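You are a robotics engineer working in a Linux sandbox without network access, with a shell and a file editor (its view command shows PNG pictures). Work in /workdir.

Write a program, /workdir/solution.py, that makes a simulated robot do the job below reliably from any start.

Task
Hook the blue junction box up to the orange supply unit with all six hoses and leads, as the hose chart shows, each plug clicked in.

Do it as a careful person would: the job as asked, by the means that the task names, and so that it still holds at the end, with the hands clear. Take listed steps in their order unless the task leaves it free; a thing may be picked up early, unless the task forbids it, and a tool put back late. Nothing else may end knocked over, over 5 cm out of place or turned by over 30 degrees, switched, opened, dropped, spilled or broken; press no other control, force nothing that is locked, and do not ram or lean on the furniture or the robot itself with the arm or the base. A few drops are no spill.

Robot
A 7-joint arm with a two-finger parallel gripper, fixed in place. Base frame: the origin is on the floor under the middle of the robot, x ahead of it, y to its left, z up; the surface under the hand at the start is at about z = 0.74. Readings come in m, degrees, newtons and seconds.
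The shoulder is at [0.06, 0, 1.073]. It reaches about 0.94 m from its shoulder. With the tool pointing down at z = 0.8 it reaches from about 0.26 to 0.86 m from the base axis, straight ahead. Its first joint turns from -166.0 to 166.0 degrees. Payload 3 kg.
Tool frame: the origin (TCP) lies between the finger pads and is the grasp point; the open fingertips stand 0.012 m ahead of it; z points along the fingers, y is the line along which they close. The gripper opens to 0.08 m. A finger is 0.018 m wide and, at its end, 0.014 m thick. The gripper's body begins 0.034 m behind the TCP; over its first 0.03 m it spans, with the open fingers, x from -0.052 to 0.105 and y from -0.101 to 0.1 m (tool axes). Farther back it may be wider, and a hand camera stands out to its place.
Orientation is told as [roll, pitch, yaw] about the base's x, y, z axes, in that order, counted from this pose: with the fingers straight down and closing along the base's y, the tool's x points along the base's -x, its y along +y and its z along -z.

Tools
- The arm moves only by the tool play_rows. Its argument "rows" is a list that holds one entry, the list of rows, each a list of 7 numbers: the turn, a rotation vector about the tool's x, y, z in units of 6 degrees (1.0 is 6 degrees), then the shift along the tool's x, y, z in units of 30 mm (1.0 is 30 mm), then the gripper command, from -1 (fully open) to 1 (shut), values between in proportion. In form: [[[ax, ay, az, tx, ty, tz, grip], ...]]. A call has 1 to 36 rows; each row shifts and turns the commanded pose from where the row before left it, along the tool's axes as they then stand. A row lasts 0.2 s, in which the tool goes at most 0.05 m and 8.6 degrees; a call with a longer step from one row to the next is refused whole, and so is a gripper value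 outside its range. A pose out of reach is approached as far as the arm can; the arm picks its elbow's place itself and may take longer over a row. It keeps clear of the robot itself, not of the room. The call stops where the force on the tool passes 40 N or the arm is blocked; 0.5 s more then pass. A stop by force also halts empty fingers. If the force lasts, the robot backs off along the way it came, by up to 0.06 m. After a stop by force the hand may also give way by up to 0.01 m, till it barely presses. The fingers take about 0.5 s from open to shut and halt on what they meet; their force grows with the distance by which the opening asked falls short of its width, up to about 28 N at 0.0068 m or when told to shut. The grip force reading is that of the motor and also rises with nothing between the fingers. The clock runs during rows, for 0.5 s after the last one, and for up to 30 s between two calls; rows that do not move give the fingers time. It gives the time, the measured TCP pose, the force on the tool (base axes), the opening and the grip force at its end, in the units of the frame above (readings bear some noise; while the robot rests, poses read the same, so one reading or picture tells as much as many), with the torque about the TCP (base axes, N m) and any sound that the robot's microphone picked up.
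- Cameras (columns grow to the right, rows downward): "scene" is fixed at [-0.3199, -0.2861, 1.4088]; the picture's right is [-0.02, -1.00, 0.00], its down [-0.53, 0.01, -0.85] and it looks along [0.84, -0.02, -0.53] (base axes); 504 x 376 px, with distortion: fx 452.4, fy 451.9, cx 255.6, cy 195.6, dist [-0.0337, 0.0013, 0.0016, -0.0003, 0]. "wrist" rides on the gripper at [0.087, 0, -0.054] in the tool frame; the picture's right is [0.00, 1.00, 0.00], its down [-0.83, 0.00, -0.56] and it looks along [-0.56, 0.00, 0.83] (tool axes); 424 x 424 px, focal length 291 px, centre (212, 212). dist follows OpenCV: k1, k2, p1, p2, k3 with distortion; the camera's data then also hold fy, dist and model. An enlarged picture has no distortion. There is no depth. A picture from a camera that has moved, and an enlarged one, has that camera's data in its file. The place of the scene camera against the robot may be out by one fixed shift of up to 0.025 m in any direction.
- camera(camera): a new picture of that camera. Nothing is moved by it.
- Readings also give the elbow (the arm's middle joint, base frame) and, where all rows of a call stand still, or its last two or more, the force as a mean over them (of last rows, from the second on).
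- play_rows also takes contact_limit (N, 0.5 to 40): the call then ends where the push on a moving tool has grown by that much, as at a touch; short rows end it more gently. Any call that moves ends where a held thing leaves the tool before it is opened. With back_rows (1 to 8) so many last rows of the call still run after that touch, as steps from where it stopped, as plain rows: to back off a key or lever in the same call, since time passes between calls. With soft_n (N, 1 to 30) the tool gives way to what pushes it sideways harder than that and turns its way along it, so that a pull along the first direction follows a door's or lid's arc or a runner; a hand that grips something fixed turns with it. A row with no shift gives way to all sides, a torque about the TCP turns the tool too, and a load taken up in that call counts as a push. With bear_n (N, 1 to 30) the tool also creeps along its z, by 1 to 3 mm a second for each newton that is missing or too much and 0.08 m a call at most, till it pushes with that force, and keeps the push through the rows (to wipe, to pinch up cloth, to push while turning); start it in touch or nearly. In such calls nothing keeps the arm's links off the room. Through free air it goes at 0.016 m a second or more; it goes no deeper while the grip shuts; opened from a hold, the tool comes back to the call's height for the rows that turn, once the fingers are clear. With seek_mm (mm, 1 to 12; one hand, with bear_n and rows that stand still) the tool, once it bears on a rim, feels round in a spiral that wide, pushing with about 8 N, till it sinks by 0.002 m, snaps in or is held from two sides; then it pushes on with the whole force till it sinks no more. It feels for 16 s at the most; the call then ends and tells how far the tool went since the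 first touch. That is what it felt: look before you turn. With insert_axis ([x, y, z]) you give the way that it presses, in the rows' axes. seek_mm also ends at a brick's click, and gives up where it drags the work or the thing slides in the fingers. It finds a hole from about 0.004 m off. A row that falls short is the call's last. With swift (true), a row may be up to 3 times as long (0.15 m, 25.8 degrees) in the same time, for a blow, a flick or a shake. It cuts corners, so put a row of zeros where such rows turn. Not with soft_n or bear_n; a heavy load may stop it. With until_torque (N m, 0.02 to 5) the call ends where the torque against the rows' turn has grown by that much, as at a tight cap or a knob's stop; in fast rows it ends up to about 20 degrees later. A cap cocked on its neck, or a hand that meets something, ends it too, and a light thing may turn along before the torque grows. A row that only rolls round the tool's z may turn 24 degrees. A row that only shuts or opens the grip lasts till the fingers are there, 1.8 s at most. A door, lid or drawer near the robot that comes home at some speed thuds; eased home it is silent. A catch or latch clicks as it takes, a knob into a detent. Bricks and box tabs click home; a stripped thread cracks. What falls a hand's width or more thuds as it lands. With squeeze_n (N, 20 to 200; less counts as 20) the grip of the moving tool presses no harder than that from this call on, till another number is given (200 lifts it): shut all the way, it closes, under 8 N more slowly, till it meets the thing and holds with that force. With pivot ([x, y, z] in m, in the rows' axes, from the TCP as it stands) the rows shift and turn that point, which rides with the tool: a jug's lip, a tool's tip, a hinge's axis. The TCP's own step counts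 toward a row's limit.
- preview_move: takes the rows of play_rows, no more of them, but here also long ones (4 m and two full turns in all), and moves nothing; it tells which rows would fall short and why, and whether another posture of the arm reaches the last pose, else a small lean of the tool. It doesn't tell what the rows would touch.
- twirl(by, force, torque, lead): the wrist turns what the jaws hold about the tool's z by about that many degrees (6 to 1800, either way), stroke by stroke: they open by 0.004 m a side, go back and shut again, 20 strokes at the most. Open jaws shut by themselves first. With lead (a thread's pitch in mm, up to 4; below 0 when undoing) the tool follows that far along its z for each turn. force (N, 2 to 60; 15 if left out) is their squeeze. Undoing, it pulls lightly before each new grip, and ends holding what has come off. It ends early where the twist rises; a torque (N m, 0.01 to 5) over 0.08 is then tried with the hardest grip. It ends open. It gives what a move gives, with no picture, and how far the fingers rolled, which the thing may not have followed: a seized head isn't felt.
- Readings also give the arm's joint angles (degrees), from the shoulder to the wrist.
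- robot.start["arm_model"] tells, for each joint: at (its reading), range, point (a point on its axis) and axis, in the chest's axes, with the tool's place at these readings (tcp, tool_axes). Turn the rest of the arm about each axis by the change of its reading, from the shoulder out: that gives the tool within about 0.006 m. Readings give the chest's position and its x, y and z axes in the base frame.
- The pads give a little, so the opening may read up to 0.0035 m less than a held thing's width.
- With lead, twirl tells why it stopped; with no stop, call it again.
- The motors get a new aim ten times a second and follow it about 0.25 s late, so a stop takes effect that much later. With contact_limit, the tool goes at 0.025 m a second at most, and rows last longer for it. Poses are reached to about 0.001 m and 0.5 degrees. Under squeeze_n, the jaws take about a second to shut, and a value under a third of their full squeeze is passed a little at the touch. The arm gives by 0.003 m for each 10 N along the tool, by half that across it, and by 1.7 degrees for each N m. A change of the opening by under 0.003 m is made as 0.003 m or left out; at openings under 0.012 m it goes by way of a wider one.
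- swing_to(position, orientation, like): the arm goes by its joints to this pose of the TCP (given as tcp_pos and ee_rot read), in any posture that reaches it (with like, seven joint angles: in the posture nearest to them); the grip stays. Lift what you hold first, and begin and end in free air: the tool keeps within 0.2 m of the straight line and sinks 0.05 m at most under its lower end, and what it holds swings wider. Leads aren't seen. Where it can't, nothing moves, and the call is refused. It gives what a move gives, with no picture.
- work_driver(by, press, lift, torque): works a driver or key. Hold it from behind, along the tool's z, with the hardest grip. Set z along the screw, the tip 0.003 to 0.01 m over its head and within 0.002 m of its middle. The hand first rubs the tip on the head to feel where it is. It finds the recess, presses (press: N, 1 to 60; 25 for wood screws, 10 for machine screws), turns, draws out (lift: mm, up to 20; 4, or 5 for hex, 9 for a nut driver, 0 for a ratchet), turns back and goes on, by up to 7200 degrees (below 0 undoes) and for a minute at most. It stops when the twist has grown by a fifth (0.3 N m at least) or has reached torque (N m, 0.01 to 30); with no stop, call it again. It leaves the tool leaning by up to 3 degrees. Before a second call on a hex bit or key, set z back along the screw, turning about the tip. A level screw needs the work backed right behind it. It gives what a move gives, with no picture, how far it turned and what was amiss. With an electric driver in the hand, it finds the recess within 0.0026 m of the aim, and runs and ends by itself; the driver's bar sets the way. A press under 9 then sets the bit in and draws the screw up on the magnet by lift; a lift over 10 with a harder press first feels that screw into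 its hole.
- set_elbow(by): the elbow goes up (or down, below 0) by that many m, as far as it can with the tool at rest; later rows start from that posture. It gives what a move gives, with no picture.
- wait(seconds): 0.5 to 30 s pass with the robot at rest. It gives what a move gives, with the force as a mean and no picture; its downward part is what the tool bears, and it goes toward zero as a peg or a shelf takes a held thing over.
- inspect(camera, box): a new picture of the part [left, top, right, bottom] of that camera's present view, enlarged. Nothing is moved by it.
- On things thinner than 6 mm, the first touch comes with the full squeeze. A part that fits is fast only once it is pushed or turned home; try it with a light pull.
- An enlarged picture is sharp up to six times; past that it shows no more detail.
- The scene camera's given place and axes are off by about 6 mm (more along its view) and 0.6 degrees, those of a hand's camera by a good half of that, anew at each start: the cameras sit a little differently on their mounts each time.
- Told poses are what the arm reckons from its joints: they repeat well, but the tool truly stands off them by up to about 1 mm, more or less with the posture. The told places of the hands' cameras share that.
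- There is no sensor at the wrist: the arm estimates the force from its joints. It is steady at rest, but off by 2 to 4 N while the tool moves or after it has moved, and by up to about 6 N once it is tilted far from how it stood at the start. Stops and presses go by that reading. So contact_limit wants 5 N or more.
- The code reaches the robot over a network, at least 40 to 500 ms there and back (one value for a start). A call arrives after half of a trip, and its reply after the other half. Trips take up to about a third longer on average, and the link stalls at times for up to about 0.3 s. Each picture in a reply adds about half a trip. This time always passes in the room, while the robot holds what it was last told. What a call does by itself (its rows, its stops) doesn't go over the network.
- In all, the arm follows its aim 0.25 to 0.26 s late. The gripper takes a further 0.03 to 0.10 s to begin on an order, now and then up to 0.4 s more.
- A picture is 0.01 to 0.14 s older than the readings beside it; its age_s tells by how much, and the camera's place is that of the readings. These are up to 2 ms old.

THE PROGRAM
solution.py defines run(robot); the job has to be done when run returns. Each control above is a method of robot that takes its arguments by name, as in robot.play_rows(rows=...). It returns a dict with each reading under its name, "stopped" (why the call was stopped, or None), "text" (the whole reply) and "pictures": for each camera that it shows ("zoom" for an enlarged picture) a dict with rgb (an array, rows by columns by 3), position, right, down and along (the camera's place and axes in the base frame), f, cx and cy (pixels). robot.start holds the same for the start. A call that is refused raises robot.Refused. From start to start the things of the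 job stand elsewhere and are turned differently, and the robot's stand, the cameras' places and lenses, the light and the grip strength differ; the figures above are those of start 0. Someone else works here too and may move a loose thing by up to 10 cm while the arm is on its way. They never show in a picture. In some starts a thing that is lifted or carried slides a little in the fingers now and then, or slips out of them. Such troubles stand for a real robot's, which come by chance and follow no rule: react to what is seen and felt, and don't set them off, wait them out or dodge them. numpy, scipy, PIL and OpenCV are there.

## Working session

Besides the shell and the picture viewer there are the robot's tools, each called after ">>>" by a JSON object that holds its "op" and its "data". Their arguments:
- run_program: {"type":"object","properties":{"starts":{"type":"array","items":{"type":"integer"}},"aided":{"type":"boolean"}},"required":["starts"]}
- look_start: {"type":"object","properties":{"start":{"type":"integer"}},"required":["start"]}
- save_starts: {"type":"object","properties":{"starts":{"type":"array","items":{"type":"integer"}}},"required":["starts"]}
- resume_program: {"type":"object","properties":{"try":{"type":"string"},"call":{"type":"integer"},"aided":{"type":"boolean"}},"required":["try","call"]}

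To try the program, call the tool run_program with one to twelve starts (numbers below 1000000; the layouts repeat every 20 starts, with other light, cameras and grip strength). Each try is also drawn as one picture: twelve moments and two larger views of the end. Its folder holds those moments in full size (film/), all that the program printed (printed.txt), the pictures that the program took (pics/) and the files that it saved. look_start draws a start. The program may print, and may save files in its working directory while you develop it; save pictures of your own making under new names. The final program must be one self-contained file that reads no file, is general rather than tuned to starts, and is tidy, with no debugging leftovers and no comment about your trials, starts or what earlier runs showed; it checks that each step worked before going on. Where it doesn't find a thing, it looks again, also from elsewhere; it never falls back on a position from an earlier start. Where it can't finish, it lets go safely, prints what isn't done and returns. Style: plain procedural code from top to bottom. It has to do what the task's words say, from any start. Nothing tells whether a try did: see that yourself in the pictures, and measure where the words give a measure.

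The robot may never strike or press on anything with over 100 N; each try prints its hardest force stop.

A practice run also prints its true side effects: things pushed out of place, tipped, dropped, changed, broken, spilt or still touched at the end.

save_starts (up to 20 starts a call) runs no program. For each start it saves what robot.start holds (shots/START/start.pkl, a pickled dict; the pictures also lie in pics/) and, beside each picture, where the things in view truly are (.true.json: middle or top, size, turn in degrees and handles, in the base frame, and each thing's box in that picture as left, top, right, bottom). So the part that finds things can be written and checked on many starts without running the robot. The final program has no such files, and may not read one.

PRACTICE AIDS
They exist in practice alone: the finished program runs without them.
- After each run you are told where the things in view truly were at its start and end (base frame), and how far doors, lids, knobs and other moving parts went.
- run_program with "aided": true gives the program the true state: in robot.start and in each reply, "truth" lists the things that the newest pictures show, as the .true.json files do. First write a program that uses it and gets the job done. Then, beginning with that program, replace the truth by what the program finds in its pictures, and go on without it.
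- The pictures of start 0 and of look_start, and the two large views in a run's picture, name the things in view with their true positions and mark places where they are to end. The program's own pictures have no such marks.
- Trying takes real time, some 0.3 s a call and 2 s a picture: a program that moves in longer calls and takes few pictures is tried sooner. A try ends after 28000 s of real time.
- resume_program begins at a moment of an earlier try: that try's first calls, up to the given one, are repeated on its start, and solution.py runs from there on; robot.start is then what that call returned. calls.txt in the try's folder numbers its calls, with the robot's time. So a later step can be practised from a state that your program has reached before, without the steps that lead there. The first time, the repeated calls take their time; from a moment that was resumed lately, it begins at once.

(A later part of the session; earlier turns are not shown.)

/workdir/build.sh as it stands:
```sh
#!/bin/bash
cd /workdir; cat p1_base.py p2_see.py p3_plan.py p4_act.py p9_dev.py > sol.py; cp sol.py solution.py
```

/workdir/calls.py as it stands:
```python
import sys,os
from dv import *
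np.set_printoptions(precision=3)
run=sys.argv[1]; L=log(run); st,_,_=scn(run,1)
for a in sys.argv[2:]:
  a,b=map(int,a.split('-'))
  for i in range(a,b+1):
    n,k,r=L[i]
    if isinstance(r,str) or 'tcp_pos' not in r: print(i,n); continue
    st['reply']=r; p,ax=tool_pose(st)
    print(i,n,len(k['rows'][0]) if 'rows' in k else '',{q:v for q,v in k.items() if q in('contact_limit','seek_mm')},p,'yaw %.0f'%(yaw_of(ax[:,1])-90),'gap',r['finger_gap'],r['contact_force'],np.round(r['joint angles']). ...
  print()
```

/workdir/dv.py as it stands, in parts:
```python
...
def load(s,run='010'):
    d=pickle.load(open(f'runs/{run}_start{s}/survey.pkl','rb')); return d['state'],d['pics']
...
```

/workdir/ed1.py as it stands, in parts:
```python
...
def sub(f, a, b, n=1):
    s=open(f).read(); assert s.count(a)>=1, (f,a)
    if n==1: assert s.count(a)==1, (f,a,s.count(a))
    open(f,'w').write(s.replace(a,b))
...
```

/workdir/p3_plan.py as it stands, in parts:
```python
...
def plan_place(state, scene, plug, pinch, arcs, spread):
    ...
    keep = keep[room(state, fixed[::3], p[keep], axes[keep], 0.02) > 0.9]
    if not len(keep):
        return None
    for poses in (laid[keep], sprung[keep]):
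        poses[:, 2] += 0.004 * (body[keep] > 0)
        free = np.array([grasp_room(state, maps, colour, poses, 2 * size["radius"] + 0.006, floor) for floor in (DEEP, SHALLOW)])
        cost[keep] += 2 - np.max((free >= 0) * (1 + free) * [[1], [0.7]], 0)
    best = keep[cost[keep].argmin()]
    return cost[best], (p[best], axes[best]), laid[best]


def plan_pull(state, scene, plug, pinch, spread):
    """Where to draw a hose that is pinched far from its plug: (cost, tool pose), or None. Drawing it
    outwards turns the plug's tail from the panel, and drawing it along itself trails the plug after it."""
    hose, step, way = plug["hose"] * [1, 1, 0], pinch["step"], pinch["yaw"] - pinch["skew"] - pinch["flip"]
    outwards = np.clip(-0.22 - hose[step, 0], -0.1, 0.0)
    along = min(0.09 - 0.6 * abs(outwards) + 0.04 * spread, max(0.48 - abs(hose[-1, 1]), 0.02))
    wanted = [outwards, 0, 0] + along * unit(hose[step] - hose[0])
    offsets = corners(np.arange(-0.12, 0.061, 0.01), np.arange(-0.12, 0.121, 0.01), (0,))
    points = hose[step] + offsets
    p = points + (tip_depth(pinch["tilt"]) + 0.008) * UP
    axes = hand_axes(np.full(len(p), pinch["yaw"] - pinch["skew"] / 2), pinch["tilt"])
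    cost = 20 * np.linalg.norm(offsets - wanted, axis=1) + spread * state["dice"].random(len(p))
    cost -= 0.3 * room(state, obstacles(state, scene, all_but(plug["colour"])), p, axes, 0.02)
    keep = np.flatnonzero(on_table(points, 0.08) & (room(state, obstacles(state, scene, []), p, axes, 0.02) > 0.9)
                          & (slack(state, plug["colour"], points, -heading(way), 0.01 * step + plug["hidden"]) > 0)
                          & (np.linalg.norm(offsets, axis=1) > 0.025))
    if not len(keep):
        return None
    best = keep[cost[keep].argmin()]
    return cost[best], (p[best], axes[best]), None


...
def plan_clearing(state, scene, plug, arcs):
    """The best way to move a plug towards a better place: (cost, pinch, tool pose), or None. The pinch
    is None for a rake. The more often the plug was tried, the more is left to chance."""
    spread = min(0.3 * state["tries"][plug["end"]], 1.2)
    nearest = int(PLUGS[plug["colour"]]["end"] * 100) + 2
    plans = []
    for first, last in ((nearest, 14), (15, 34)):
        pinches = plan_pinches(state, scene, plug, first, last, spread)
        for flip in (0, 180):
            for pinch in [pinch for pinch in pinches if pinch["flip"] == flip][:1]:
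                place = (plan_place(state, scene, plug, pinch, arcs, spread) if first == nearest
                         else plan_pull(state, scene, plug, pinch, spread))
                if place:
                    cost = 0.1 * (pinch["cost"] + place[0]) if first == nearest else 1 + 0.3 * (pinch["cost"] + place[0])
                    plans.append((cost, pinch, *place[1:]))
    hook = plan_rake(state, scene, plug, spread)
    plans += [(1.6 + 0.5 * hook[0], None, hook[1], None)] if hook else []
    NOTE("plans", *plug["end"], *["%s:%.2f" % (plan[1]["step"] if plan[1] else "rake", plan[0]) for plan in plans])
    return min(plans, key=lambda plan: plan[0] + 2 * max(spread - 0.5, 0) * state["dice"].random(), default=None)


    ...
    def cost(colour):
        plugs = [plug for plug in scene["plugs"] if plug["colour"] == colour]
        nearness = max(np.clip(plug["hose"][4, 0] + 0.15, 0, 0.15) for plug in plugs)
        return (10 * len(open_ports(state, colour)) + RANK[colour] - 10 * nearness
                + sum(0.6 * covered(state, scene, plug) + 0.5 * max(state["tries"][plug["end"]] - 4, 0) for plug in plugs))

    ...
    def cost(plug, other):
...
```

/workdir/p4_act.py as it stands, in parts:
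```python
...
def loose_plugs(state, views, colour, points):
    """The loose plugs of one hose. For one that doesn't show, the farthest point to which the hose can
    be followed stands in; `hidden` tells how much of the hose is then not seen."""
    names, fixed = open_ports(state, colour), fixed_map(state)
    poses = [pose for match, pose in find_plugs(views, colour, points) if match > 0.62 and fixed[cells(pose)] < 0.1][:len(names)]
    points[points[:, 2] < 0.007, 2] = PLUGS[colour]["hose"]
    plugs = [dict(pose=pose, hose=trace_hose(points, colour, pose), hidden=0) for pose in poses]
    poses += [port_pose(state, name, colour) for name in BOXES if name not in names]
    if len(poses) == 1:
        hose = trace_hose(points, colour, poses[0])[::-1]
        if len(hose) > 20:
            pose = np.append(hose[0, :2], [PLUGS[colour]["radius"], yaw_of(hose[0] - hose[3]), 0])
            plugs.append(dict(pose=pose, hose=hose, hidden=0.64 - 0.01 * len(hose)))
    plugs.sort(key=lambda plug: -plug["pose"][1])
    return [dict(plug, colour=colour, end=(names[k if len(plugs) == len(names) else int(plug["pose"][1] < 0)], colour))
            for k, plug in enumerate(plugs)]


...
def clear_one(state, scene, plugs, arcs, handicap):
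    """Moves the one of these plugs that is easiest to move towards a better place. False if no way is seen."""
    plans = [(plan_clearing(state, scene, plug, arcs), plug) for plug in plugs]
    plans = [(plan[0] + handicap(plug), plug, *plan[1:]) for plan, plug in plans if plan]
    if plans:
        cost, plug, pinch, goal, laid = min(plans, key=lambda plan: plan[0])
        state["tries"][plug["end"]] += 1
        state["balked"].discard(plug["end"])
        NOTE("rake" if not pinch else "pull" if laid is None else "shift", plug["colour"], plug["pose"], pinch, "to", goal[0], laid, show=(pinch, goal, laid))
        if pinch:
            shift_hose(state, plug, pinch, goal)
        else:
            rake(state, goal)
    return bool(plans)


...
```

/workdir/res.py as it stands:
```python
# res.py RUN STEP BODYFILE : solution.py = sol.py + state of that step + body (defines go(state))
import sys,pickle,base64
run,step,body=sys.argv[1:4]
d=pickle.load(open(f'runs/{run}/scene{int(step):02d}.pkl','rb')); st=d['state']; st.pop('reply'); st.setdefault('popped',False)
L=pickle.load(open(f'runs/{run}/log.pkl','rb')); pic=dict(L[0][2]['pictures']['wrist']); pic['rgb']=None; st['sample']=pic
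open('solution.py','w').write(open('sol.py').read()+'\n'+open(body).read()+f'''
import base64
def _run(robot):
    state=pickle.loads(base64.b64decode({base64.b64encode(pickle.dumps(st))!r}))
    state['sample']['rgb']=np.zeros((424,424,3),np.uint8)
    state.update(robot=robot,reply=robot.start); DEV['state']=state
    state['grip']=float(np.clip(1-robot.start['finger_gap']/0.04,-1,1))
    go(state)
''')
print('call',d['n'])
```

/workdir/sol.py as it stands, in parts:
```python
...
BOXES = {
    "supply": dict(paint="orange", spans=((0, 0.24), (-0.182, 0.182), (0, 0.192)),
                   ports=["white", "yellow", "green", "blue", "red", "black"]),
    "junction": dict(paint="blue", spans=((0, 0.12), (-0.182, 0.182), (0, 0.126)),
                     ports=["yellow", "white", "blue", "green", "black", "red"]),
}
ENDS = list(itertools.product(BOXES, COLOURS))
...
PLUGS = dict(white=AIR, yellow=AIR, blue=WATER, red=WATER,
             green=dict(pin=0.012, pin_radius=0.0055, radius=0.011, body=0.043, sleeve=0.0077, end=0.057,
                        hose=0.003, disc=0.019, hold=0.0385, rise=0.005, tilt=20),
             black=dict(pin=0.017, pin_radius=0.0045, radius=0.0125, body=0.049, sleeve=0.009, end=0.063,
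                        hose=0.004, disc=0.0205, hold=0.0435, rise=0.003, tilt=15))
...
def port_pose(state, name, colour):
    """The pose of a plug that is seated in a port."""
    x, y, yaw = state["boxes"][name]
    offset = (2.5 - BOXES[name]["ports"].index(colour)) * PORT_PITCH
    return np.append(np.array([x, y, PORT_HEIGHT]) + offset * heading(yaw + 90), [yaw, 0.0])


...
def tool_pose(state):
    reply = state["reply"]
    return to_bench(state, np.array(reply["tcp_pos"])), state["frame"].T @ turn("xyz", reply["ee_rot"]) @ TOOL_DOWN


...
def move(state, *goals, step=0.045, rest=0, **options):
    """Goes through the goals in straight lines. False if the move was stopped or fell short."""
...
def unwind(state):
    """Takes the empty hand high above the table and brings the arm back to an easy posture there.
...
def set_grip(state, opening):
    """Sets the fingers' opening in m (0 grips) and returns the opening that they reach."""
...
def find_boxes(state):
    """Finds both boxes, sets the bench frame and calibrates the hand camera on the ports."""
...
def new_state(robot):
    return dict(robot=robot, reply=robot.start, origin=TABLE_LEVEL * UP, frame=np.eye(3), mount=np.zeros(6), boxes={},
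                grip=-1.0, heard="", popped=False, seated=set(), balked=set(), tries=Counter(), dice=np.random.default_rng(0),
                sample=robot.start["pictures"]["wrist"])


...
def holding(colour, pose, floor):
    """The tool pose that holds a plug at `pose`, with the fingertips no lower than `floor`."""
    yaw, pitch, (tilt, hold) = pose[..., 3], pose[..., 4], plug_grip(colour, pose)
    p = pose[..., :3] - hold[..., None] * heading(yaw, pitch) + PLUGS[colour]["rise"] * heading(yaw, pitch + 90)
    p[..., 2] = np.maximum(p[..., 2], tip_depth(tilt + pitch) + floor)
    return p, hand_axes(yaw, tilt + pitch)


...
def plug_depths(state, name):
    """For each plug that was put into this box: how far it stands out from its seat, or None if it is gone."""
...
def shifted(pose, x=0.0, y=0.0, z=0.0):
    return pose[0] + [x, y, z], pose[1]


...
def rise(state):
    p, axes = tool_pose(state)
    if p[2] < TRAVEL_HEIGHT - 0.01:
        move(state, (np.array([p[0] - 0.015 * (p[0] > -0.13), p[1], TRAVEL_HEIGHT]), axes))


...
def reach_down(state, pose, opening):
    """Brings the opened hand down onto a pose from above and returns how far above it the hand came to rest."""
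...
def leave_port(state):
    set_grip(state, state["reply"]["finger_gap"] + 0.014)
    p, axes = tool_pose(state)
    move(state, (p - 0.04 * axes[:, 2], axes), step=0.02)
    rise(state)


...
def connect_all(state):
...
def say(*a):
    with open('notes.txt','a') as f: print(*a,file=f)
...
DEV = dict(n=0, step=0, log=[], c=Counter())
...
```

```bash
cd /workdir && mkdir -p old/v20 && cp p1_base.py p2_see.py p3_plan.py p4_act.py p9_dev.py old/v20/ && cat > ed3.py <<'EOF'
from ed1 import *
sub('p3_plan.py','return cost[best], (p[best], axes[best]), laid[best]','return cost[best], (p[best], axes[best])')
sub('p3_plan.py','return cost[best], (p[best], axes[best]), None','return cost[best], (p[best], axes[best])')
sub('p3_plan.py','plans.append((cost, pinch, *place[1:]))','plans.append((cost, pinch, place[1]))')
sub('p3_plan.py','None, hook[1], None)]','None, hook[1])]')
sub('p4_act.py','cost, plug, pinch, goal, laid = min(plans, key=lambda plan: plan[0])','plug, pinch, goal = min(plans, key=lambda plan: plan[0])[1:]')
sub('p4_act.py','''"pull" if laid is None else "shift", plug["colour"], plug["pose"], pinch, "to", goal[0], laid, show=(pinch, goal, laid))''','''"pull" if pinch["step"] > 14 else "shift", plug["colour"], plug["pose"], pinch, "to", goal[0], show=(pinch, goal, None))''')
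sub('p4_act.py','plugs.sort(key=lambda plug: -plug["pose"][1])','plugs.sort(key=lambda plug: -plug["pose"][1] * (plug["hidden"] < 0.15))')
EOF
python3 ed3.py && ./build.sh && ./sm.sh 020 && cat x3.py
```

```text
020_start133  1:s-red 2:s-bla 3:s-red!UNWIND 4:p-gre 5:s-gre 6:GRE 7:s-gre 8:GRE 9:RED 10:RED!NOWAY!NOWAY 11:BLA 12:BLA 13:p-whi 14:p-whi 15:p-whi(1?) 16:WHI 17:s-whi!UNWIND 18:WHI 19:YEL 20:YEL 21:BLU 22:BLU!UNWIND => 12 seated, 22 steps, t=1309
020_start136  1:s-red 2:s-red 3:s-gre 4:s-gre 5:GRE 6:GRE 7:RED 8:RED 9:WHI!NOWAY 10:BLA 11:s-whi 12:WHI 13:BLA 14:YEL 15:YEL 16:BLU 17:BLU!UNWIND => 12 seated, 17 steps, t=1003
020_start138  1:s-whi 2:s-red 3:p-gre 4:s-gre 5:GRE 6:s-gre 7:GRE 8:s-whi 9:WHI 10:s-whi 11:WHI 12:RED 13:RED 14:s-bla 15:BLA 16:BLA 17:YEL 18:YEL!UNWIND 19:BLU 20:BLU!UNWIND => 12 seated, 20 steps, t=1217
020_start140  1:s-red 2:s-red!SNAG 3:s-red 4:s-red 5:p-gre 6:s-gre!UNWIND 7:GRE 8:s-gre 9:GRE!NOWAY 10:s-whi 11:s-red!UNWIND 12:s-whi 13:WHI 14:s-whi 15:WHI!UNWIND 16:s-red!UNWIND 17:RED!UNWIND 18:s-red 19:RED 20:s-bla 21:BLA 22:BLA 23:YEL!UNWIND 24:YEL!UNWIND 25:BLU!UNWIND 26:BLU!UNWIND => 12 seated, 26 steps, t=1520
020_start141  1:s-whi 2:s-whi 3:s-gre 4:s-gre 5:s-gre 6:s-red 7:RED 8:s-red 9:RED 10:s-gre 11:GRE 12:s-gre 13:GRE 14:WHI 15:WHI 16:s-bla 17:BLA 18:BLA 19:YEL 20:YEL 21:BLU 22:BLU!UNWIND => 12 seated, 22 steps, t=1232
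020_start144  1:s-whi 2:s-red 3:p-gre 4:s-gre!UNWIND 5:GRE 6:s-gre 7:GRE 8:s-red 9:RED 10:s-red(1?) 11:s-red!UNWIND(1?) 12:RED 13:p-whi 14:WHI 15:s-whi 16:s-whi 17:WHI 18:BLA!UNWIND 19:BLA 20:YEL 21:YEL 22:BLU 23:BLU!UNWIND => 12 seated, 23 steps, t=1430
020_start145  1:s-red 2:s-red 3:p-gre 4:s-gre 5:GRE 6:s-gre 7:GRE 8:s-red 9:RED 10:s-red 11:p-whi 12:s-whi 13:s-whi 14:p-red 15:s-red(1?) 16:RED 17:WHI 18:p-whi 19:s-whi(1?) 20:s-whi 21:WHI 22:BLA 23:s-bla 24:s-blu 25:BLA 26:YEL 27:YEL 28:BLU 29:BLU!UNWIND => 12 seated, 29 steps, t=1767
020_start146  1:s-red 2:s-red 3:p-gre 4:s-gre 5:GRE 6:s-gre 7:GRE 8:RED 9:RED!STOP 10:s-whi 11:s-whi 12:WHI 13:s-whi 14:WHI 15:s-bla 16:BLA 17:BLA 18:YEL 19:YEL 20:BLU 21:BLU!UNWIND => 12 seated, 21 steps, t=1216
020_start147  1:s-gre 2:s-red 3:s-gre 4:s-red 5:s-red 6:s-red 7:s-red 8:s-gre 9:s-gre 10:GRE 11:s-gre 12:GRE 13:RED!UNWIND 14:s-red 15:RED 16:WHI!UNWIND 17:s-whi 18:WHI 19:BLA 20:BLA 21:YEL 22:YEL 23:BLU 24:BLU!UNWIND => 12 seated, 24 steps, t=1319
020_start148  1:s-red 2:s-red!STOP 3:s-whi 4:p-gre 5:s-gre 6:GRE 7:GRE 8:s-whi 9:s-whi 10:s-whi 11:s-whi 12:WHI 13:p-whi 14:s-whi 15:s-whi 16:WHI 17:s-red 18:RED 19:p-red 20:s-red 21:s-red 22:RED 23:BLA 24:s-bla 25:BLA 26:YEL 27:YEL 28:BLU 29:BLU!UNWIND => 12 seated, 29 steps, t=1777
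020_start149  1:s-gre 2:s-red 3:s-red 4:s-red 5:s-gre 6:RED 7:RED 8:GRE 9:s-gre 10:GRE 11:s-whi 12:WHI 13:s-whi 14:s-whi 15:WHI 16:BLA 17:BLA 18:YEL 19:YEL 20:BLU 21:BLU!UNWIND => 12 seated, 21 steps, t=1233
020_start150  1:s-red 2:s-red 3:r-gre 4:s-gre 5:s-gre 6:GRE 7:s-gre 8:s-gre 9:GRE 10:RED 11:RED!UNWIND 12:WHI 13:WHI 14:BLA 15:BLA 16:YEL!UNWIND 17:YEL!UNWIND 18:BLU 19:BLU!UNWIND => 12 seated, 19 steps, t=1085
def _run(robot):
    state=new_state(robot); find_boxes(state); DEV['state']=state
    travel(state,look_pose(state,np.array([-0.2,-0.2,0.42]),np.array([0.25,-0.22,0.2])))
    p=robot.inspect(camera='wrist',box=[62,62,362,362])['pictures']['zoom']['rgb']
    cv2.imwrite('chart.png',np.asarray(p,np.uint8)[:,:,::-1])
```

```bash
cd /workdir && cat > x4.py <<'EOF'
def go(state):
    for name, colour, out in (("supply", "yellow", 0.009), ("junction", "black", 0.011), ("junction", "green", 0.008)):
        pose = holding(colour, port_pose(state, name, colour), 0)
        say('down', reach_down(state, pose, 2 * PLUGS[colour]["radius"] + 0.012))
        say('gap', set_grip(state, 0))
        move(state, shifted(pose, x=-out), step=0.002)
        say('pulled', (tool_pose(state)[0] - pose[0]) * 1000, state['reply']['contact_force'], state['heard'])
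        leave_port(state)
    connect_all(state)
    unwind(state)
EOF
python3 res.py 020_start136 17 x4.py
```

```text
call 515
```

>>> {"op": "resume_program", "data": {"try": "020_start136", "call": 515, "aided": true}}

```text
start 136: the program ran to its end; ended at 1192 s after 164 calls; force stops 0; side effects: none; picture: runs/021_start136/film.png
truly, at the start (base frame, m): white air hose middle [0.612, 0.148, 0.744]; white plug middle [0.609, 0.439, 0.748], turned 0.0 degrees; white plug middle [0.614, -0.143, 0.748], turned 0.0 degrees; yellow gas hose middle [0.488, 0.049, 0.744]; yellow plug middle [0.482, 0.34, 0.748], turned 1.0 degrees; yellow plug middle [0.495, -0.242, 0.748], turned 1.0 degrees; green control lead middle [0.706, -0.007, 0.744]; green plug middle [0.721, 0.285, 0.75], turned -3.0 degrees; green plug middle [0.688, -0.298, 0.75], turned -3.0 degrees; blue water hose middle [0.527, 0.149, 0.744]; blue plug middle [0.519, 0.44, 0.748], turned 2.0 degrees; blue plug middle [0.534, -0.143, 0.748], turned 1.0 degrees; red water hose middle [0.68, 0.136, 0.744]; red plug middle [0.7, 0.426, 0.748], turned -4.0 degrees; red plug middle [0.658, -0.155, 0.748], turned -4.0 degrees; black welding lead middle [0.562, -0.004, 0.745]
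truly, at the end (base frame, m): white air hose middle [0.652, 0.214, 0.775]; white plug middle [0.746, 0.434, 0.795], turned -87.0 degrees; white plug middle [0.746, -0.01, 0.795], turned -94.0 degrees; yellow gas hose middle [0.615, 0.212, 0.769]; yellow plug middle [0.746, 0.379, 0.795], turned -89.0 degrees; yellow plug middle [0.746, 0.045, 0.795], turned 88.0 degrees; green control lead middle [0.652, 0.099, 0.775]; green plug middle [0.743, 0.322, 0.795], turned -90.0 degrees; green plug middle [0.743, -0.123, 0.795], turned -90.0 degrees; blue water hose middle [0.615, 0.1, 0.774]; blue plug middle [0.746, 0.267, 0.795], turned -90.0 degrees; blue plug middle [0.746, -0.067, 0.795], turned 91.0 degrees; red water hose middle [0.654, -0.01, 0.77]; red plug middle [0.746, 0.211, 0.795], turned -88.0 degrees; red plug middle [0.746, -0.234, 0.795], turned 90.0 degrees; black welding lead middle [0.607, -0.012, 0.766]
real 234 steps 1 {'UNWIND': 1}
```

```bash
cd /workdir && cat runs/021_start136/notes.txt | cut -c1-200
```

```text
  down [ 0.187 -0.355  0.212] [-1.1, -0.2, 1.3] 0.0301
down 0.00021182279358960415
gap 0.0157
pulled [-7.713 -0.355  0.012] [3.6, -0.1, 1.3] snap
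  down [-0.338 -0.376  0.312] [1.1, -0.9, 0.9] 0.0367
down 0.0003118227935895862
gap 0.0224
pulled [-10.038   0.324  -0.288] [4.9, -1.9, -0.6] snap
  down [ 0.556  0.425 -0.088] [-0.3, -1.3, 1.1] 0.0335
down -8.817720641047383e-05
gap 0.0196
pulled [-7.144 -0.076 -0.488] [4.3, -2.2, -0.5] snap
--- step 1 call 43 t 998.3 plugs 1 seated 11
  hose blue
  target supply blue [-0.248  0.314  0.009 92.807  0.   ]
  close [-0.248  0.313  0.007 92.583  0.267] 0.5805 change [-0.259 -0.34  -2.338 -0.225  0.267]
  connect blue
  down [-0.768  0.19   0.018] [-0.2, 0.6, 0.9] 0.0298
  grasp 0.0157 0.03 25 0.03256 0.002 [-32.333   0.759   8.346]
  touch 0.01285 [-2.9, -0.3, -0.1] 0.0157 
  seek [ 1.155 -1.055  1.166] [-4.7, 0.1, -1.3] snap
  depth supply green 0 0.2767 0.1699
  depth supply red -0.25 0.4881 0.2641
  depth supply white -0.5 0.2544 0.1593
  depth supply black 0.25 0.5135 0.2802
  depth supply blue -0.5 0.5015 0.2484
  depth supply yellow 8.5 0.3327 0.2063
  POPPED supply yellow 0.0085
  down [-0.413 -1.155 -0.188] [-0.9, 0.5, 1.7] 0.03
  touch 0.007713 [-1.5, 0.8, 0.4] 0.0155 
  push [-1.413 -0.455  0.712] [-4.8, -0.6, 1.9] 
  seek [-0.513 -0.355  5.612] [-7.1, 5.1, -7.5] 
  push [-0.613 -0.455  5.512] [-6.6, -0.8, -1.2] 
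  depth supply green 0 0.28 0.1752
  depth supply red -0.25 0.4987 0.2789
  depth supply white -0.25 0.2357 0.1565
  depth supply black 0.25 0.438 0.2637
  depth supply blue -0.5 0.5119 0.2507
  depth supply yellow -0.25 0.4786 0.2531
  depth junction green 9.75 0.2542 0.1937
  depth junction red -0.25 0.3697 0.2295
  depth junction white 0 0.4124 0.2315
  depth junction black 11 0.2571 0.1997
  depth junction blue -0.25 0.551 0.2978
  depth junction yellow 0 0.571 0.3003
  POPPED junction green 0.00975
  down [-0.294  0.524  0.012] [-1.4, -1.2, 1.0] 0.0336
  touch 0.009144 [-2.1, -1.3, 0.5] 0.019 
  seek [-1.144 -1.175  5.412] [-7.9, -2.4, -2.6] 
  push [-1.244 -0.975  5.112] [-5.0, -0.8, 0.2] 
  seek [-0.944 -2.475  7.312] [-8.7, 8.8, 2.4] 
  push [-0.644 -1.775  6.112] [-6.1, 2.3, 3.1] 
  POPPED junction black 0.011
  down [ 0.362  0.224 -0.388] [-0.7, -1.0, 0.0] 0.0372
  touch 0.008138 [-0.2, -1.2, -1.1] 0.0224 
  push [-6.338 -0.576 -0.088] [-1.0, 0.2, -0.5] 
  seek [-3.338  0.724  5.212] [2.2, -1.2, -3.8] 
  push [-0.638 -0.476  4.112] [-4.2, -0.8, -2.0] 
  depth junction green 0 0.4748 0.2327
  depth junction red -0.25 0.32 0.2072
  depth junction white 0 0.391 0.2257
  depth junction black 0 0.394 0.2253
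  depth junction blue -0.25 0.5417 0.2941
  depth junction yellow 0 0.5633 0.2981
  UNWIND [-0.139 -0.176  0.38 ] [-125.  -47.   88.   94.   48.  103.  -45.]
--- step 1 call 164 t 1192.4 plugs 0 seated 12
```

```bash
cd /workdir && cat c.sh; python3 - <<'EOF'
import pickle,numpy as np
L=pickle.load(open('runs/021_start136/log.pkl','rb'))
for i,(n,k,o) in enumerate(L):
    if n=='play_rows' and (k.get('contact_limit')==26 or k.get('bear_n')):
        print(i,{a:b for a,b in k.items() if a not in('rows','insert_axis')},len(k['rows'][0]),o['tcp_pos'],o['contact_force'],o['finger_gap'],o['stopped'],o.get('heard'),o['time_s'])
EOF
```

```text
#!/bin/bash
python3 calls.py "$@" | sed -e 's/play_rows //' -e 's/  */ /g' -e "s/{'contact_limit': /L/" -e 's/{} //' -e 's/stopped in //' -e 's/the force on the tool //' -e 's/\[\]//' | cut -c1-${W:-125}
60 {'bear_n': 26, 'seek_mm': 7} 10 [0.734, 0.267, 0.8053] [-4.7, 0.1, -1.3] 0.0157 stopped in row 10: it sank and bears again, or is held from two sides; the commanded pose is now the measured one snap 1033.9
86 {'contact_limit': 26} 15 [0.7312, 0.3796, 0.8035] [-4.8, -0.6, 1.9] 0.0155 stopped in row 13: the force on the tool changed by as much as was asked; the commanded pose now lies on the row's line, as far along as the tool got None 1060.0
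87 {'bear_n': 26, 'seek_mm': 7} 10 [0.7321, 0.3797, 0.8084] [-7.1, 5.1, -7.5] 0.0155 None None 1077.1
88 {'contact_limit': 26} 9 [0.732, 0.3796, 0.8083] [-6.6, -0.8, -1.2] 0.0155 stopped in row 8: the force on the tool changed by as much as was asked; the commanded pose now lies on the row's line, as far along as the tool got None 1079.3
128 {'bear_n': 26, 'seek_mm': 7} 10 [0.7256, -0.1231, 0.8062] [-7.9, -2.4, -2.6] 0.019 None None 1126.6
129 {'contact_limit': 26} 10 [0.7255, -0.1229, 0.8059] [-5.0, -0.8, 0.2] 0.019 stopped in row 8: the force on the tool changed by as much as was asked; the commanded pose now lies on the row's line, as far along as the tool got None 1128.8
130 {'bear_n': 26, 'seek_mm': 7} 10 [0.7258, -0.1244, 0.8081] [-8.7, 8.8, 2.4] 0.0192 None None 1145.8
131 {'contact_limit': 26} 10 [0.7261, -0.1237, 0.8069] [-6.1, 2.3, 3.1] 0.0192 stopped in row 9: the force on the tool changed by as much as was asked; the commanded pose now lies on the row's line, as far along as the tool got None 1148.2
143 {'contact_limit': 26} 16 [0.7154, -0.1785, 0.7987] [-1.0, 0.2, -0.5] 0.0223 stopped in row 10: the force on the tool changed by as much as was asked; the commanded pose now lies on the row's line, as far along as the tool got None 1164.3
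144 {'bear_n': 26, 'seek_mm': 7} 10 [0.7184, -0.1772, 0.804] [2.2, -1.2, -3.8] 0.0223 stopped in row 10: it sank and bears again, or is held from two sides; the commanded pose is now the measured one None 1172.0
145 {'contact_limit': 26} 12 [0.7211, -0.1784, 0.8029] [-4.2, -0.8, -2.0] 0.0223 stopped in row 12: the force on the tool changed by as much as was asked; the commanded pose now lies on the row's line, as far along as the tool got None 1175.0
```

```bash
cd /workdir && python3 - <<'EOF'
import pickle,numpy as np,cv2
L=pickle.load(open('runs/021_start136/log.pkl','rb'))
z=[(i,o['pictures']['zoom']['rgb']) for i,(n,k,o) in enumerate(L) if n=='inspect']
print([i for i,_ in z])
# order per station: green red white black blue yellow
def pick(a): return np.asarray(z[a][1],np.uint8)[:,:,::-1]
k=3
rows=[[k+5,k+11,k+12+5,k+12+11],[k+24+0,k+24+6,k+36+0,k+36+6],[k+24+3,k+24+9,k+36+3,k+36+9]]
im=np.vstack([np.hstack([cv2.resize(pick(a),(300,300)) for a in r]) for r in rows])
cv2.imwrite('v/m.png',im)
for i in range(1,42):
    n,kk,o=L[i]
    if n=='play_rows': print(i,o['tcp_pos'],o['contact_force'],o['finger_gap'],o.get('heard'),(o['stopped'] or '')[:40])
EOF
```

```text
[45, 47, 49, 66, 67, 68, 69, 70, 71, 73, 74, 75, 76, 77, 78, 94, 95, 96, 97, 98, 99, 101, 102, 103, 104, 105, 106, 108, 109, 110, 111, 112, 113, 115, 116, 117, 118, 119, 120, 150, 151, 152, 153, 154, 155, 157, 158, 159, 160, 161, 162]
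1 [0.7286, 0.3805, 0.9606] [-1.5, 1.4, -1.1] 0.0799 None 
2 [0.7286, 0.3806, 0.9606] [-1.7, 1.4, -1.2] 0.0301 None 
3 [0.7293, 0.38, 0.8633] [-1.6, 0.2, -0.6] 0.0301 None 
4 [0.7326, 0.3804, 0.8248] [-0.7, 0.6, 0.4] 0.0301 None 
5 [0.7328, 0.3797, 0.803] [-1.1, -0.2, 1.3] 0.0301 None 
6 [0.7327, 0.3795, 0.8028] [-2.1, -0.5, 1.4] 0.0157 None 
7 [0.7249, 0.3797, 0.8028] [3.6, -0.1, 1.3] 0.0157 None 
8 [0.7234, 0.3798, 0.8038] [-0.1, -1.4, 0.7] 0.0297 None 
9 [0.7068, 0.3802, 0.8394] [-1.6, 0.7, -1.0] 0.0297 None 
10 [0.6923, 0.3804, 0.9616] [-2.0, 0.2, -2.4] 0.0297 None 
11 [0.7167, -0.1782, 0.9597] [-1.3, -0.3, -0.8] 0.0297 None 
12 [0.7167, -0.1781, 0.9597] [-1.4, -0.3, -0.9] 0.0367 None 
13 [0.7177, -0.1776, 0.8581] [-2.6, 0.2, -0.5] 0.0367 None 
14 [0.7218, -0.1775, 0.8212] [-1.9, -1.5, -1.2] 0.0367 None 
15 [0.7214, -0.1783, 0.7991] [1.1, -0.9, 0.9] 0.0367 None 
16 [0.7215, -0.1783, 0.7991] [0.9, -0.8, 0.7] 0.0224 None 
17 [0.7117, -0.1776, 0.7985] [4.9, -1.9, -0.6] 0.0224 None 
18 [0.7109, -0.1776, 0.7982] [0.9, -0.7, -1.2] 0.0364 None 
19 [0.7003, -0.177, 0.8372] [0.4, -0.1, -2.5] 0.0364 None 
20 [0.6865, -0.1774, 0.961] [-0.6, 0.3, -2.2] 0.0364 None 
21 [0.7224, -0.1221, 0.9603] [-0.2, -1.5, -1.9] 0.0364 None 
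22 [0.7224, -0.1222, 0.9603] [-0.1, -1.5, -1.8] 0.0335 None 
23 [0.7227, -0.1224, 0.8603] [-1.3, 1.7, 0.2] 0.0335 None 
24 [0.7266, -0.1219, 0.8238] [-1.8, 1.2, -0.8] 0.0335 None 
25 [0.7273, -0.1215, 0.8007] [-0.3, -1.3, 1.1] 0.0335 None 
26 [0.7271, -0.1218, 0.8] [-0.8, -1.2, 0.9] 0.0196 None 
27 [0.7196, -0.122, 0.8003] [4.3, -2.2, -0.5] 0.0196 None 
28 [0.7188, -0.122, 0.8008] [-2.0, 0.5, -0.4] 0.0336 None 
29 [0.7047, -0.121, 0.8388] [-2.2, 0.8, -1.5] 0.0336 None 
30 [0.6893, -0.1212, 0.9606] [-1.1, 0.1, -1.5] 0.0336 None 
31 [0.6897, -0.1216, 0.9607] [-1.8, 0.4, -0.8] 0.0799 None 
32 [0.6592, 0.3504, 0.9901] [-0.8, -0.9, -0.9] 0.0799 None 
34 [0.6648, 0.1006, 0.9901] [0.3, 0.2, -0.8] 0.0799 None 
36 [0.6647, -0.1689, 0.9907] [2.1, -0.6, 0.6] 0.0799 None 
38 [0.4779, -0.1691, 0.9998] [0.7, -1.4, -1.4] 0.0799 None 
40 [0.4762, 0.101, 1.0008] [-0.4, -2.8, -0.4] 0.0799 None 
```

View /workdir/v/m.png

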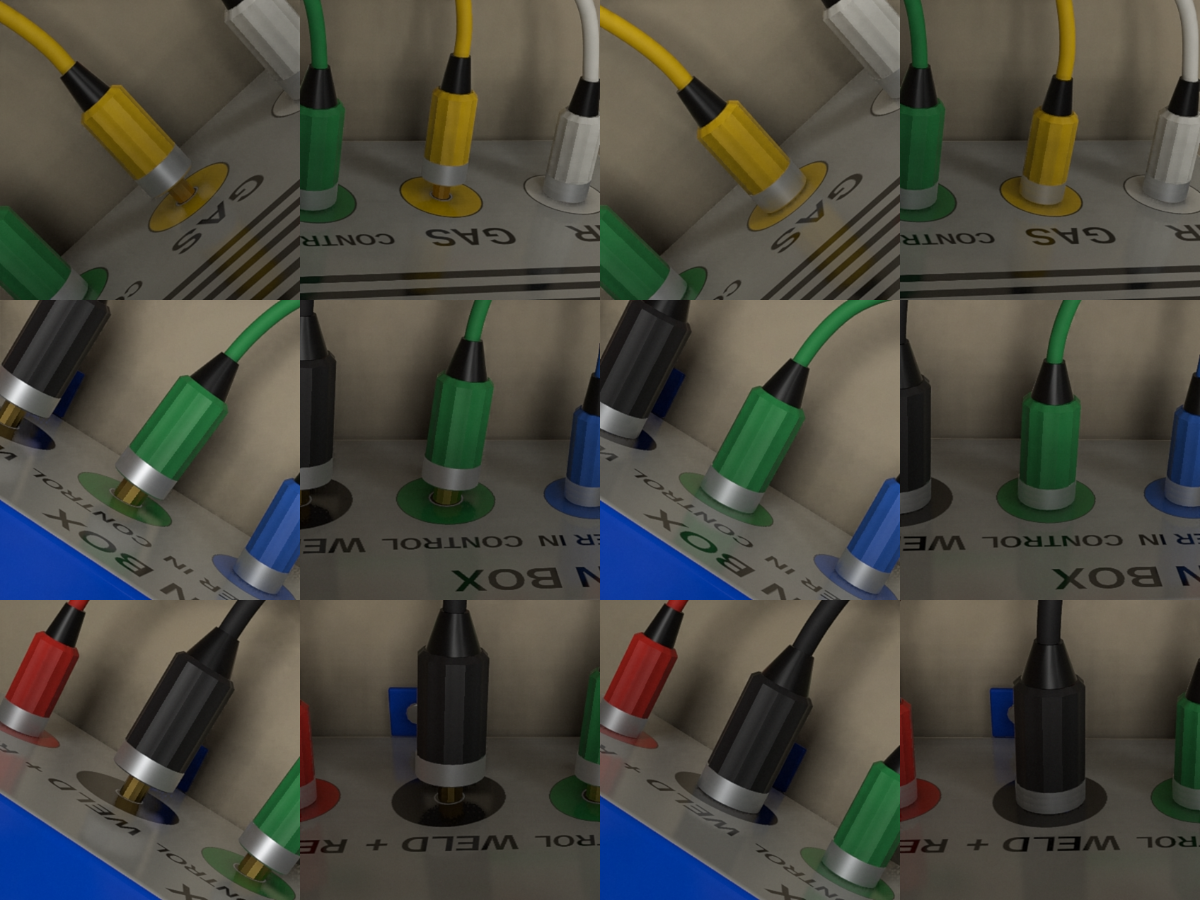

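```bash
cd /workdir && for r in runs/020_*; do awk '$1=="connect"{c=$2; printf "\n%s",c} $1=="touch"{printf " t%.1f%s",$2*1000,($NF=="snap"?"*":"")} $1=="seek"{printf " seek%s",($NF~/snap/?"*":"")} $1=="push"{printf " push%s",($NF~/snap/?"*":"")}' $r/notes.txt; done | sed -E 's/t-?[0-9.]+/t/' | sort | uniq -c; grep -h depth runs/020_*/notes.txt | awk '{print $3,$4}' | sort | uniq -c | awk '{a[$2]=a[$2]" "$3":"$1} END{for(k in a) print k,a[k]}'; grep -h depth runs/020_*/notes.txt | awk '{if(!($3 in m)||$5<m[$3]) m[$3]=$5} END{for(k in m) print k,m[k]}'
```

```text
      1 
      3 black t push*
      4 black t seek push*
     17 black t seek*
     10 blue t push*
     14 blue t seek*
     17 green t push*
      7 green t seek*
     14 red t push*
      1 red t seek push seek push*
      9 red t seek*
     12 white t push*
      2 white t seek push*
     10 white t seek*
     13 yellow t push*
      4 yellow t seek push*
      7 yellow t seek*
red  -0.25:3 -0.5:6 -1:3 -1.25:2 -2:1 0:3 0.25:2 0.5:1 0.75:1 1:2
yellow  -0.25:4 -0.5:4 -0.75:1 -1:2 -1.25:2 -1.5:1 -2:1 0:3 0.25:4 0.75:1 1.25:1
white  -0.25:3 -0.5:4 -0.75:2 -1:3 -1.25:1 -1.5:2 -2:1 0:3 0.25:2 0.5:1 0.75:1 1.25:1
black  -0.25:3 -0.5:5 -0.75:3 -1.25:2 -2:1 0:2 0.5:4 0.75:2 1:1 1.25:1
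green  -0.25:3 -0.5:2 -0.75:1 -1:5 -1.25:1 -1.5:1 -2:1 0:3 0.5:1 0.75:3 1:1 1.25:2
blue  -0.25:4 -0.5:5 -0.75:3 -1:1 -1.25:1 -1.5:1 -2:1 0:4 0.25:1 0.5:2 1.25:1
red 0.2739
yellow 0.3367
white 0.2362
black 0.241
blue 0.2955
green 0.2349
```

```bash
cd /workdir && for r in runs/020_*; do echo -n "$r "; grep depth $r/notes.txt | awk '{printf "%.2f ",$5} END{print ""}'; done; cat > x5.py <<'EOF'
def _run(robot):
    state=new_state(robot); find_boxes(state); DEV['state']=state
    state['seated']=set(ENDS); rise(state)
    for name in BOXES: plug_depths(state,name)
EOF
cat sol.py x5.py > solution.py
```

```text
runs/020_start133 0.39 0.49 0.29 0.53 0.53 0.54 0.50 0.39 0.34 0.38 0.56 0.58 
runs/020_start136 0.28 0.49 0.24 0.49 0.52 0.44 0.45 0.37 0.41 0.43 0.54 0.51 
runs/020_start138 0.33 0.50 0.24 0.50 0.50 0.45 0.37 0.30 0.47 0.45 0.51 0.56 
runs/020_start140 0.39 0.40 0.29 0.39 0.50 0.53 0.51 0.54 0.42 0.51 0.56 0.59 
runs/020_start141 0.50 0.56 0.43 0.56 0.51 0.50 0.37 0.33 0.33 0.29 0.33 0.44 
runs/020_start144 0.49 0.53 0.26 0.51 0.51 0.54 0.48 0.30 0.44 0.47 0.55 0.57 
runs/020_start145 0.51 0.53 0.35 0.57 0.54 0.55 0.40 0.47 0.31 0.51 0.52 0.52 
runs/020_start146 0.34 0.52 0.44 0.46 0.31 0.49 0.25 0.27 0.28 0.24 0.30 0.34 
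runs/020_start147 0.51 0.52 0.42 0.55 0.47 0.56 0.34 0.47 0.42 0.47 0.54 0.58 
runs/020_start148 0.23 0.43 0.26 0.46 0.44 0.34 0.28 0.32 0.46 0.40 0.55 0.50 
runs/020_start149 0.49 0.53 0.45 0.55 0.52 0.49 0.42 0.41 0.36 0.51 0.46 0.38 
runs/020_start150 0.47 0.50 0.30 0.54 0.51 0.50 0.43 0.33 0.42 0.48 0.54 0.58 
```

>>> {"op": "run_program", "data": {"starts": [148,145,146], "aided": true}}

```text
start 148: the program ran to its end; ended at 48 s after 45 calls; force stops 0; side effects: none; picture: runs/022_start148/film.png
truly, at the start (base frame, m): white air hose middle [0.571, 0.153, 0.744]; white plug middle [0.566, 0.444, 0.748], turned 1.0 degrees; white plug middle [0.577, -0.138, 0.748], turned 1.0 degrees; yellow gas hose middle [0.409, 0.211, 0.744]; yellow plug middle [0.41, 0.502, 0.748], turned 0.0 degrees; yellow plug middle [0.409, -0.08, 0.748], turned 0.0 degrees; green control lead middle [0.665, 0.058, 0.744]; green plug middle [0.691, 0.349, 0.75], turned -5.0 degrees; green plug middle [0.638, -0.232, 0.75], turned -5.0 degrees; blue water hose middle [0.469, 0.15, 0.744]; blue plug middle [0.469, 0.442, 0.748], turned 0.0 degrees; blue plug middle [0.469, -0.142, 0.748], turned 0.0 degrees; red water hose middle [0.619, 0.189, 0.744]; red plug middle [0.616, 0.48, 0.748], turned 1.0 degrees; red plug middle [0.622, -0.103, 0.748], turned 1.0 degrees; black welding lead middle [0.515, 0.15, 0.745]
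truly, at the end (base frame, m): white air hose middle [0.571, 0.153, 0.744]; white plug middle [0.566, 0.444, 0.748], turned 1.0 degrees; white plug middle [0.577, -0.138, 0.748], turned 1.0 degrees; yellow gas hose middle [0.409, 0.211, 0.744]; yellow plug middle [0.41, 0.502, 0.748], turned 0.0 degrees; yellow plug middle [0.409, -0.08, 0.748], turned 0.0 degrees; green control lead middle [0.665, 0.058, 0.744]; green plug middle [0.691, 0.349, 0.75], turned -5.0 degrees; green plug middle [0.638, -0.232, 0.75], turned -5.0 degrees; blue water hose middle [0.469, 0.15, 0.744]; blue plug middle [0.469, 0.442, 0.748], turned 0.0 degrees; blue plug middle [0.469, -0.142, 0.748], turned 0.0 degrees; red water hose middle [0.619, 0.189, 0.744]; red plug middle [0.616, 0.48, 0.748], turned 1.0 degrees; red plug middle [0.622, -0.103, 0.748], turned 1.0 degrees; black welding lead middle [0.515, 0.15, 0.745]
real 29 steps 0 {}

start 145: the program ran to its end; ended at 47 s after 45 calls; force stops 0; side effects: none; picture: runs/022_start145/film.png
truly, at the start (base frame, m): white air hose middle [0.569, 0.039, 0.744]; white plug middle [0.607, 0.325, 0.748], turned 0.0 degrees; white plug middle [0.528, -0.247, 0.748], turned 1.0 degrees; yellow gas hose middle [0.471, 0.167, 0.744]; yellow plug middle [0.466, 0.458, 0.748], turned 1.0 degrees; yellow plug middle [0.476, -0.124, 0.748], turned 1.0 degrees; green control lead middle [0.72, 0.19, 0.744]; green plug middle [0.704, 0.482, 0.75], turned 3.0 degrees; green plug middle [0.735, -0.101, 0.75], turned 3.0 degrees; blue water hose middle [0.557, 0.027, 0.745]; blue plug middle [0.518, 0.315, 0.748], turned 8.0 degrees; blue plug middle [0.6, -0.261, 0.748], turned 9.0 degrees; red water hose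 middle [0.657, 0.129, 0.744]; red plug middle [0.659, 0.42, 0.748], turned -1.0 degrees; red plug middle [0.653, -0.163, 0.748], turned -1.0 degrees; black welding lead middle [0.552, 0.15, 0.748]
truly, at the end (base frame, m): white air hose middle [0.569, 0.039, 0.744]; white plug middle [0.607, 0.325, 0.748], turned 0.0 degrees; white plug middle [0.528, -0.247, 0.748], turned 1.0 degrees; yellow gas hose middle [0.471, 0.167, 0.744]; yellow plug middle [0.466, 0.458, 0.748], turned 1.0 degrees; yellow plug middle [0.476, -0.124, 0.748], turned 1.0 degrees; green control lead middle [0.72, 0.19, 0.744]; green plug middle [0.704, 0.482, 0.75], turned 3.0 degrees; green plug middle [0.735, -0.101, 0.75], turned 3.0 degrees; blue water hose middle [0.557, 0.027, 0.745]; blue plug middle [0.518, 0.315, 0.748], turned 8.0 degrees; blue plug middle [0.6, -0.261, 0.748], turned 9.0 degrees; red water hose middle [0.657, 0.129, 0.744]; red plug middle [0.659, 0.42, 0.748], turned -1.0 degrees; red plug middle [0.653, -0.163, 0.748], turned -1.0 degrees; black welding lead middle [0.552, 0.15, 0.748]
real 30 steps 0 {}

start 146: the program ran to its end; ended at 38 s after 45 calls; force stops 0; side effects: none; picture: runs/022_start146/film.png
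truly, at the start (base frame, m): white air hose middle [0.563, 0.2, 0.744]; white plug middle [0.563, 0.491, 0.748], turned 0.0 degrees; white plug middle [0.563, -0.091, 0.748], turned 0.0 degrees; yellow gas hose middle [0.411, 0.175, 0.744]; yellow plug middle [0.408, 0.466, 0.748], turned 1.0 degrees; yellow plug middle [0.414, -0.116, 0.748], turned 1.0 degrees; green control lead middle [0.677, 0.127, 0.744]; green plug middle [0.69, 0.419, 0.75], turned -3.0 degrees; green plug middle [0.664, -0.165, 0.75], turned -3.0 degrees; blue water hose middle [0.467, 0.209, 0.744]; blue plug middle [0.466, 0.501, 0.748], turned 0.0 degrees; blue plug middle [0.469, -0.082, 0.748], turned 0.0 degrees; red water hose middle [0.617, 0.156, 0.744]; red plug middle [0.615, 0.448, 0.748], turned 0.0 degrees; red plug middle [0.617, -0.135, 0.748], turned 0.0 degrees; black welding lead middle [0.515, 0.2, 0.745]
truly, at the end (base frame, m): white air hose middle [0.563, 0.2, 0.744]; white plug middle [0.563, 0.491, 0.748], turned 0.0 degrees; white plug middle [0.563, -0.091, 0.748], turned 0.0 degrees; yellow gas hose middle [0.411, 0.175, 0.744]; yellow plug middle [0.408, 0.466, 0.748], turned 1.0 degrees; yellow plug middle [0.414, -0.116, 0.748], turned 1.0 degrees; green control lead middle [0.677, 0.127, 0.744]; green plug middle [0.69, 0.419, 0.75], turned -3.0 degrees; green plug middle [0.664, -0.165, 0.75], turned -3.0 degrees; blue water hose middle [0.467, 0.209, 0.744]; blue plug middle [0.466, 0.501, 0.748], turned 0.0 degrees; blue plug middle [0.469, -0.082, 0.748], turned 0.0 degrees; red water hose middle [0.617, 0.156, 0.744]; red plug middle [0.615, 0.448, 0.748], turned 0.0 degrees; red plug middle [0.617, -0.135, 0.748], turned 0.0 degrees; black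 welding lead middle [0.515, 0.2, 0.745]
real 27 steps 0 {}
```

```bash
cd /workdir && for r in runs/022_*; do echo -n "$r "; grep depth $r/notes.txt | awk '{printf "%s:%.2f/%.2f ",substr($3,1,3),$5,$6} END{print ""}'; done
```

```text
runs/022_start145 gre:0.13/0.09 red:0.17/0.12 whi:0.10/0.08 bla:0.13/0.09 blu:0.11/0.09 yel:0.11/0.08 gre:0.17/0.11 red:0.10/0.05 whi:0.14/0.09 bla:0.15/0.11 blu:0.13/0.08 yel:0.12/0.10 
runs/022_start146 gre:0.17/0.13 red:0.16/0.12 whi:0.09/0.06 bla:0.13/0.11 blu:0.12/0.08 yel:0.11/0.06 gre:0.14/0.09 red:0.13/0.09 whi:0.11/0.09 bla:0.17/0.12 blu:0.14/0.09 yel:0.12/0.10 
runs/022_start148 gre:0.17/0.12 red:0.18/0.12 whi:0.09/0.07 bla:0.13/0.10 blu:0.16/0.12 yel:0.10/0.07 gre:0.13/0.08 red:0.10/0.06 whi:0.11/0.09 bla:0.16/0.11 blu:0.11/0.07 yel:0.12/0.10 
```

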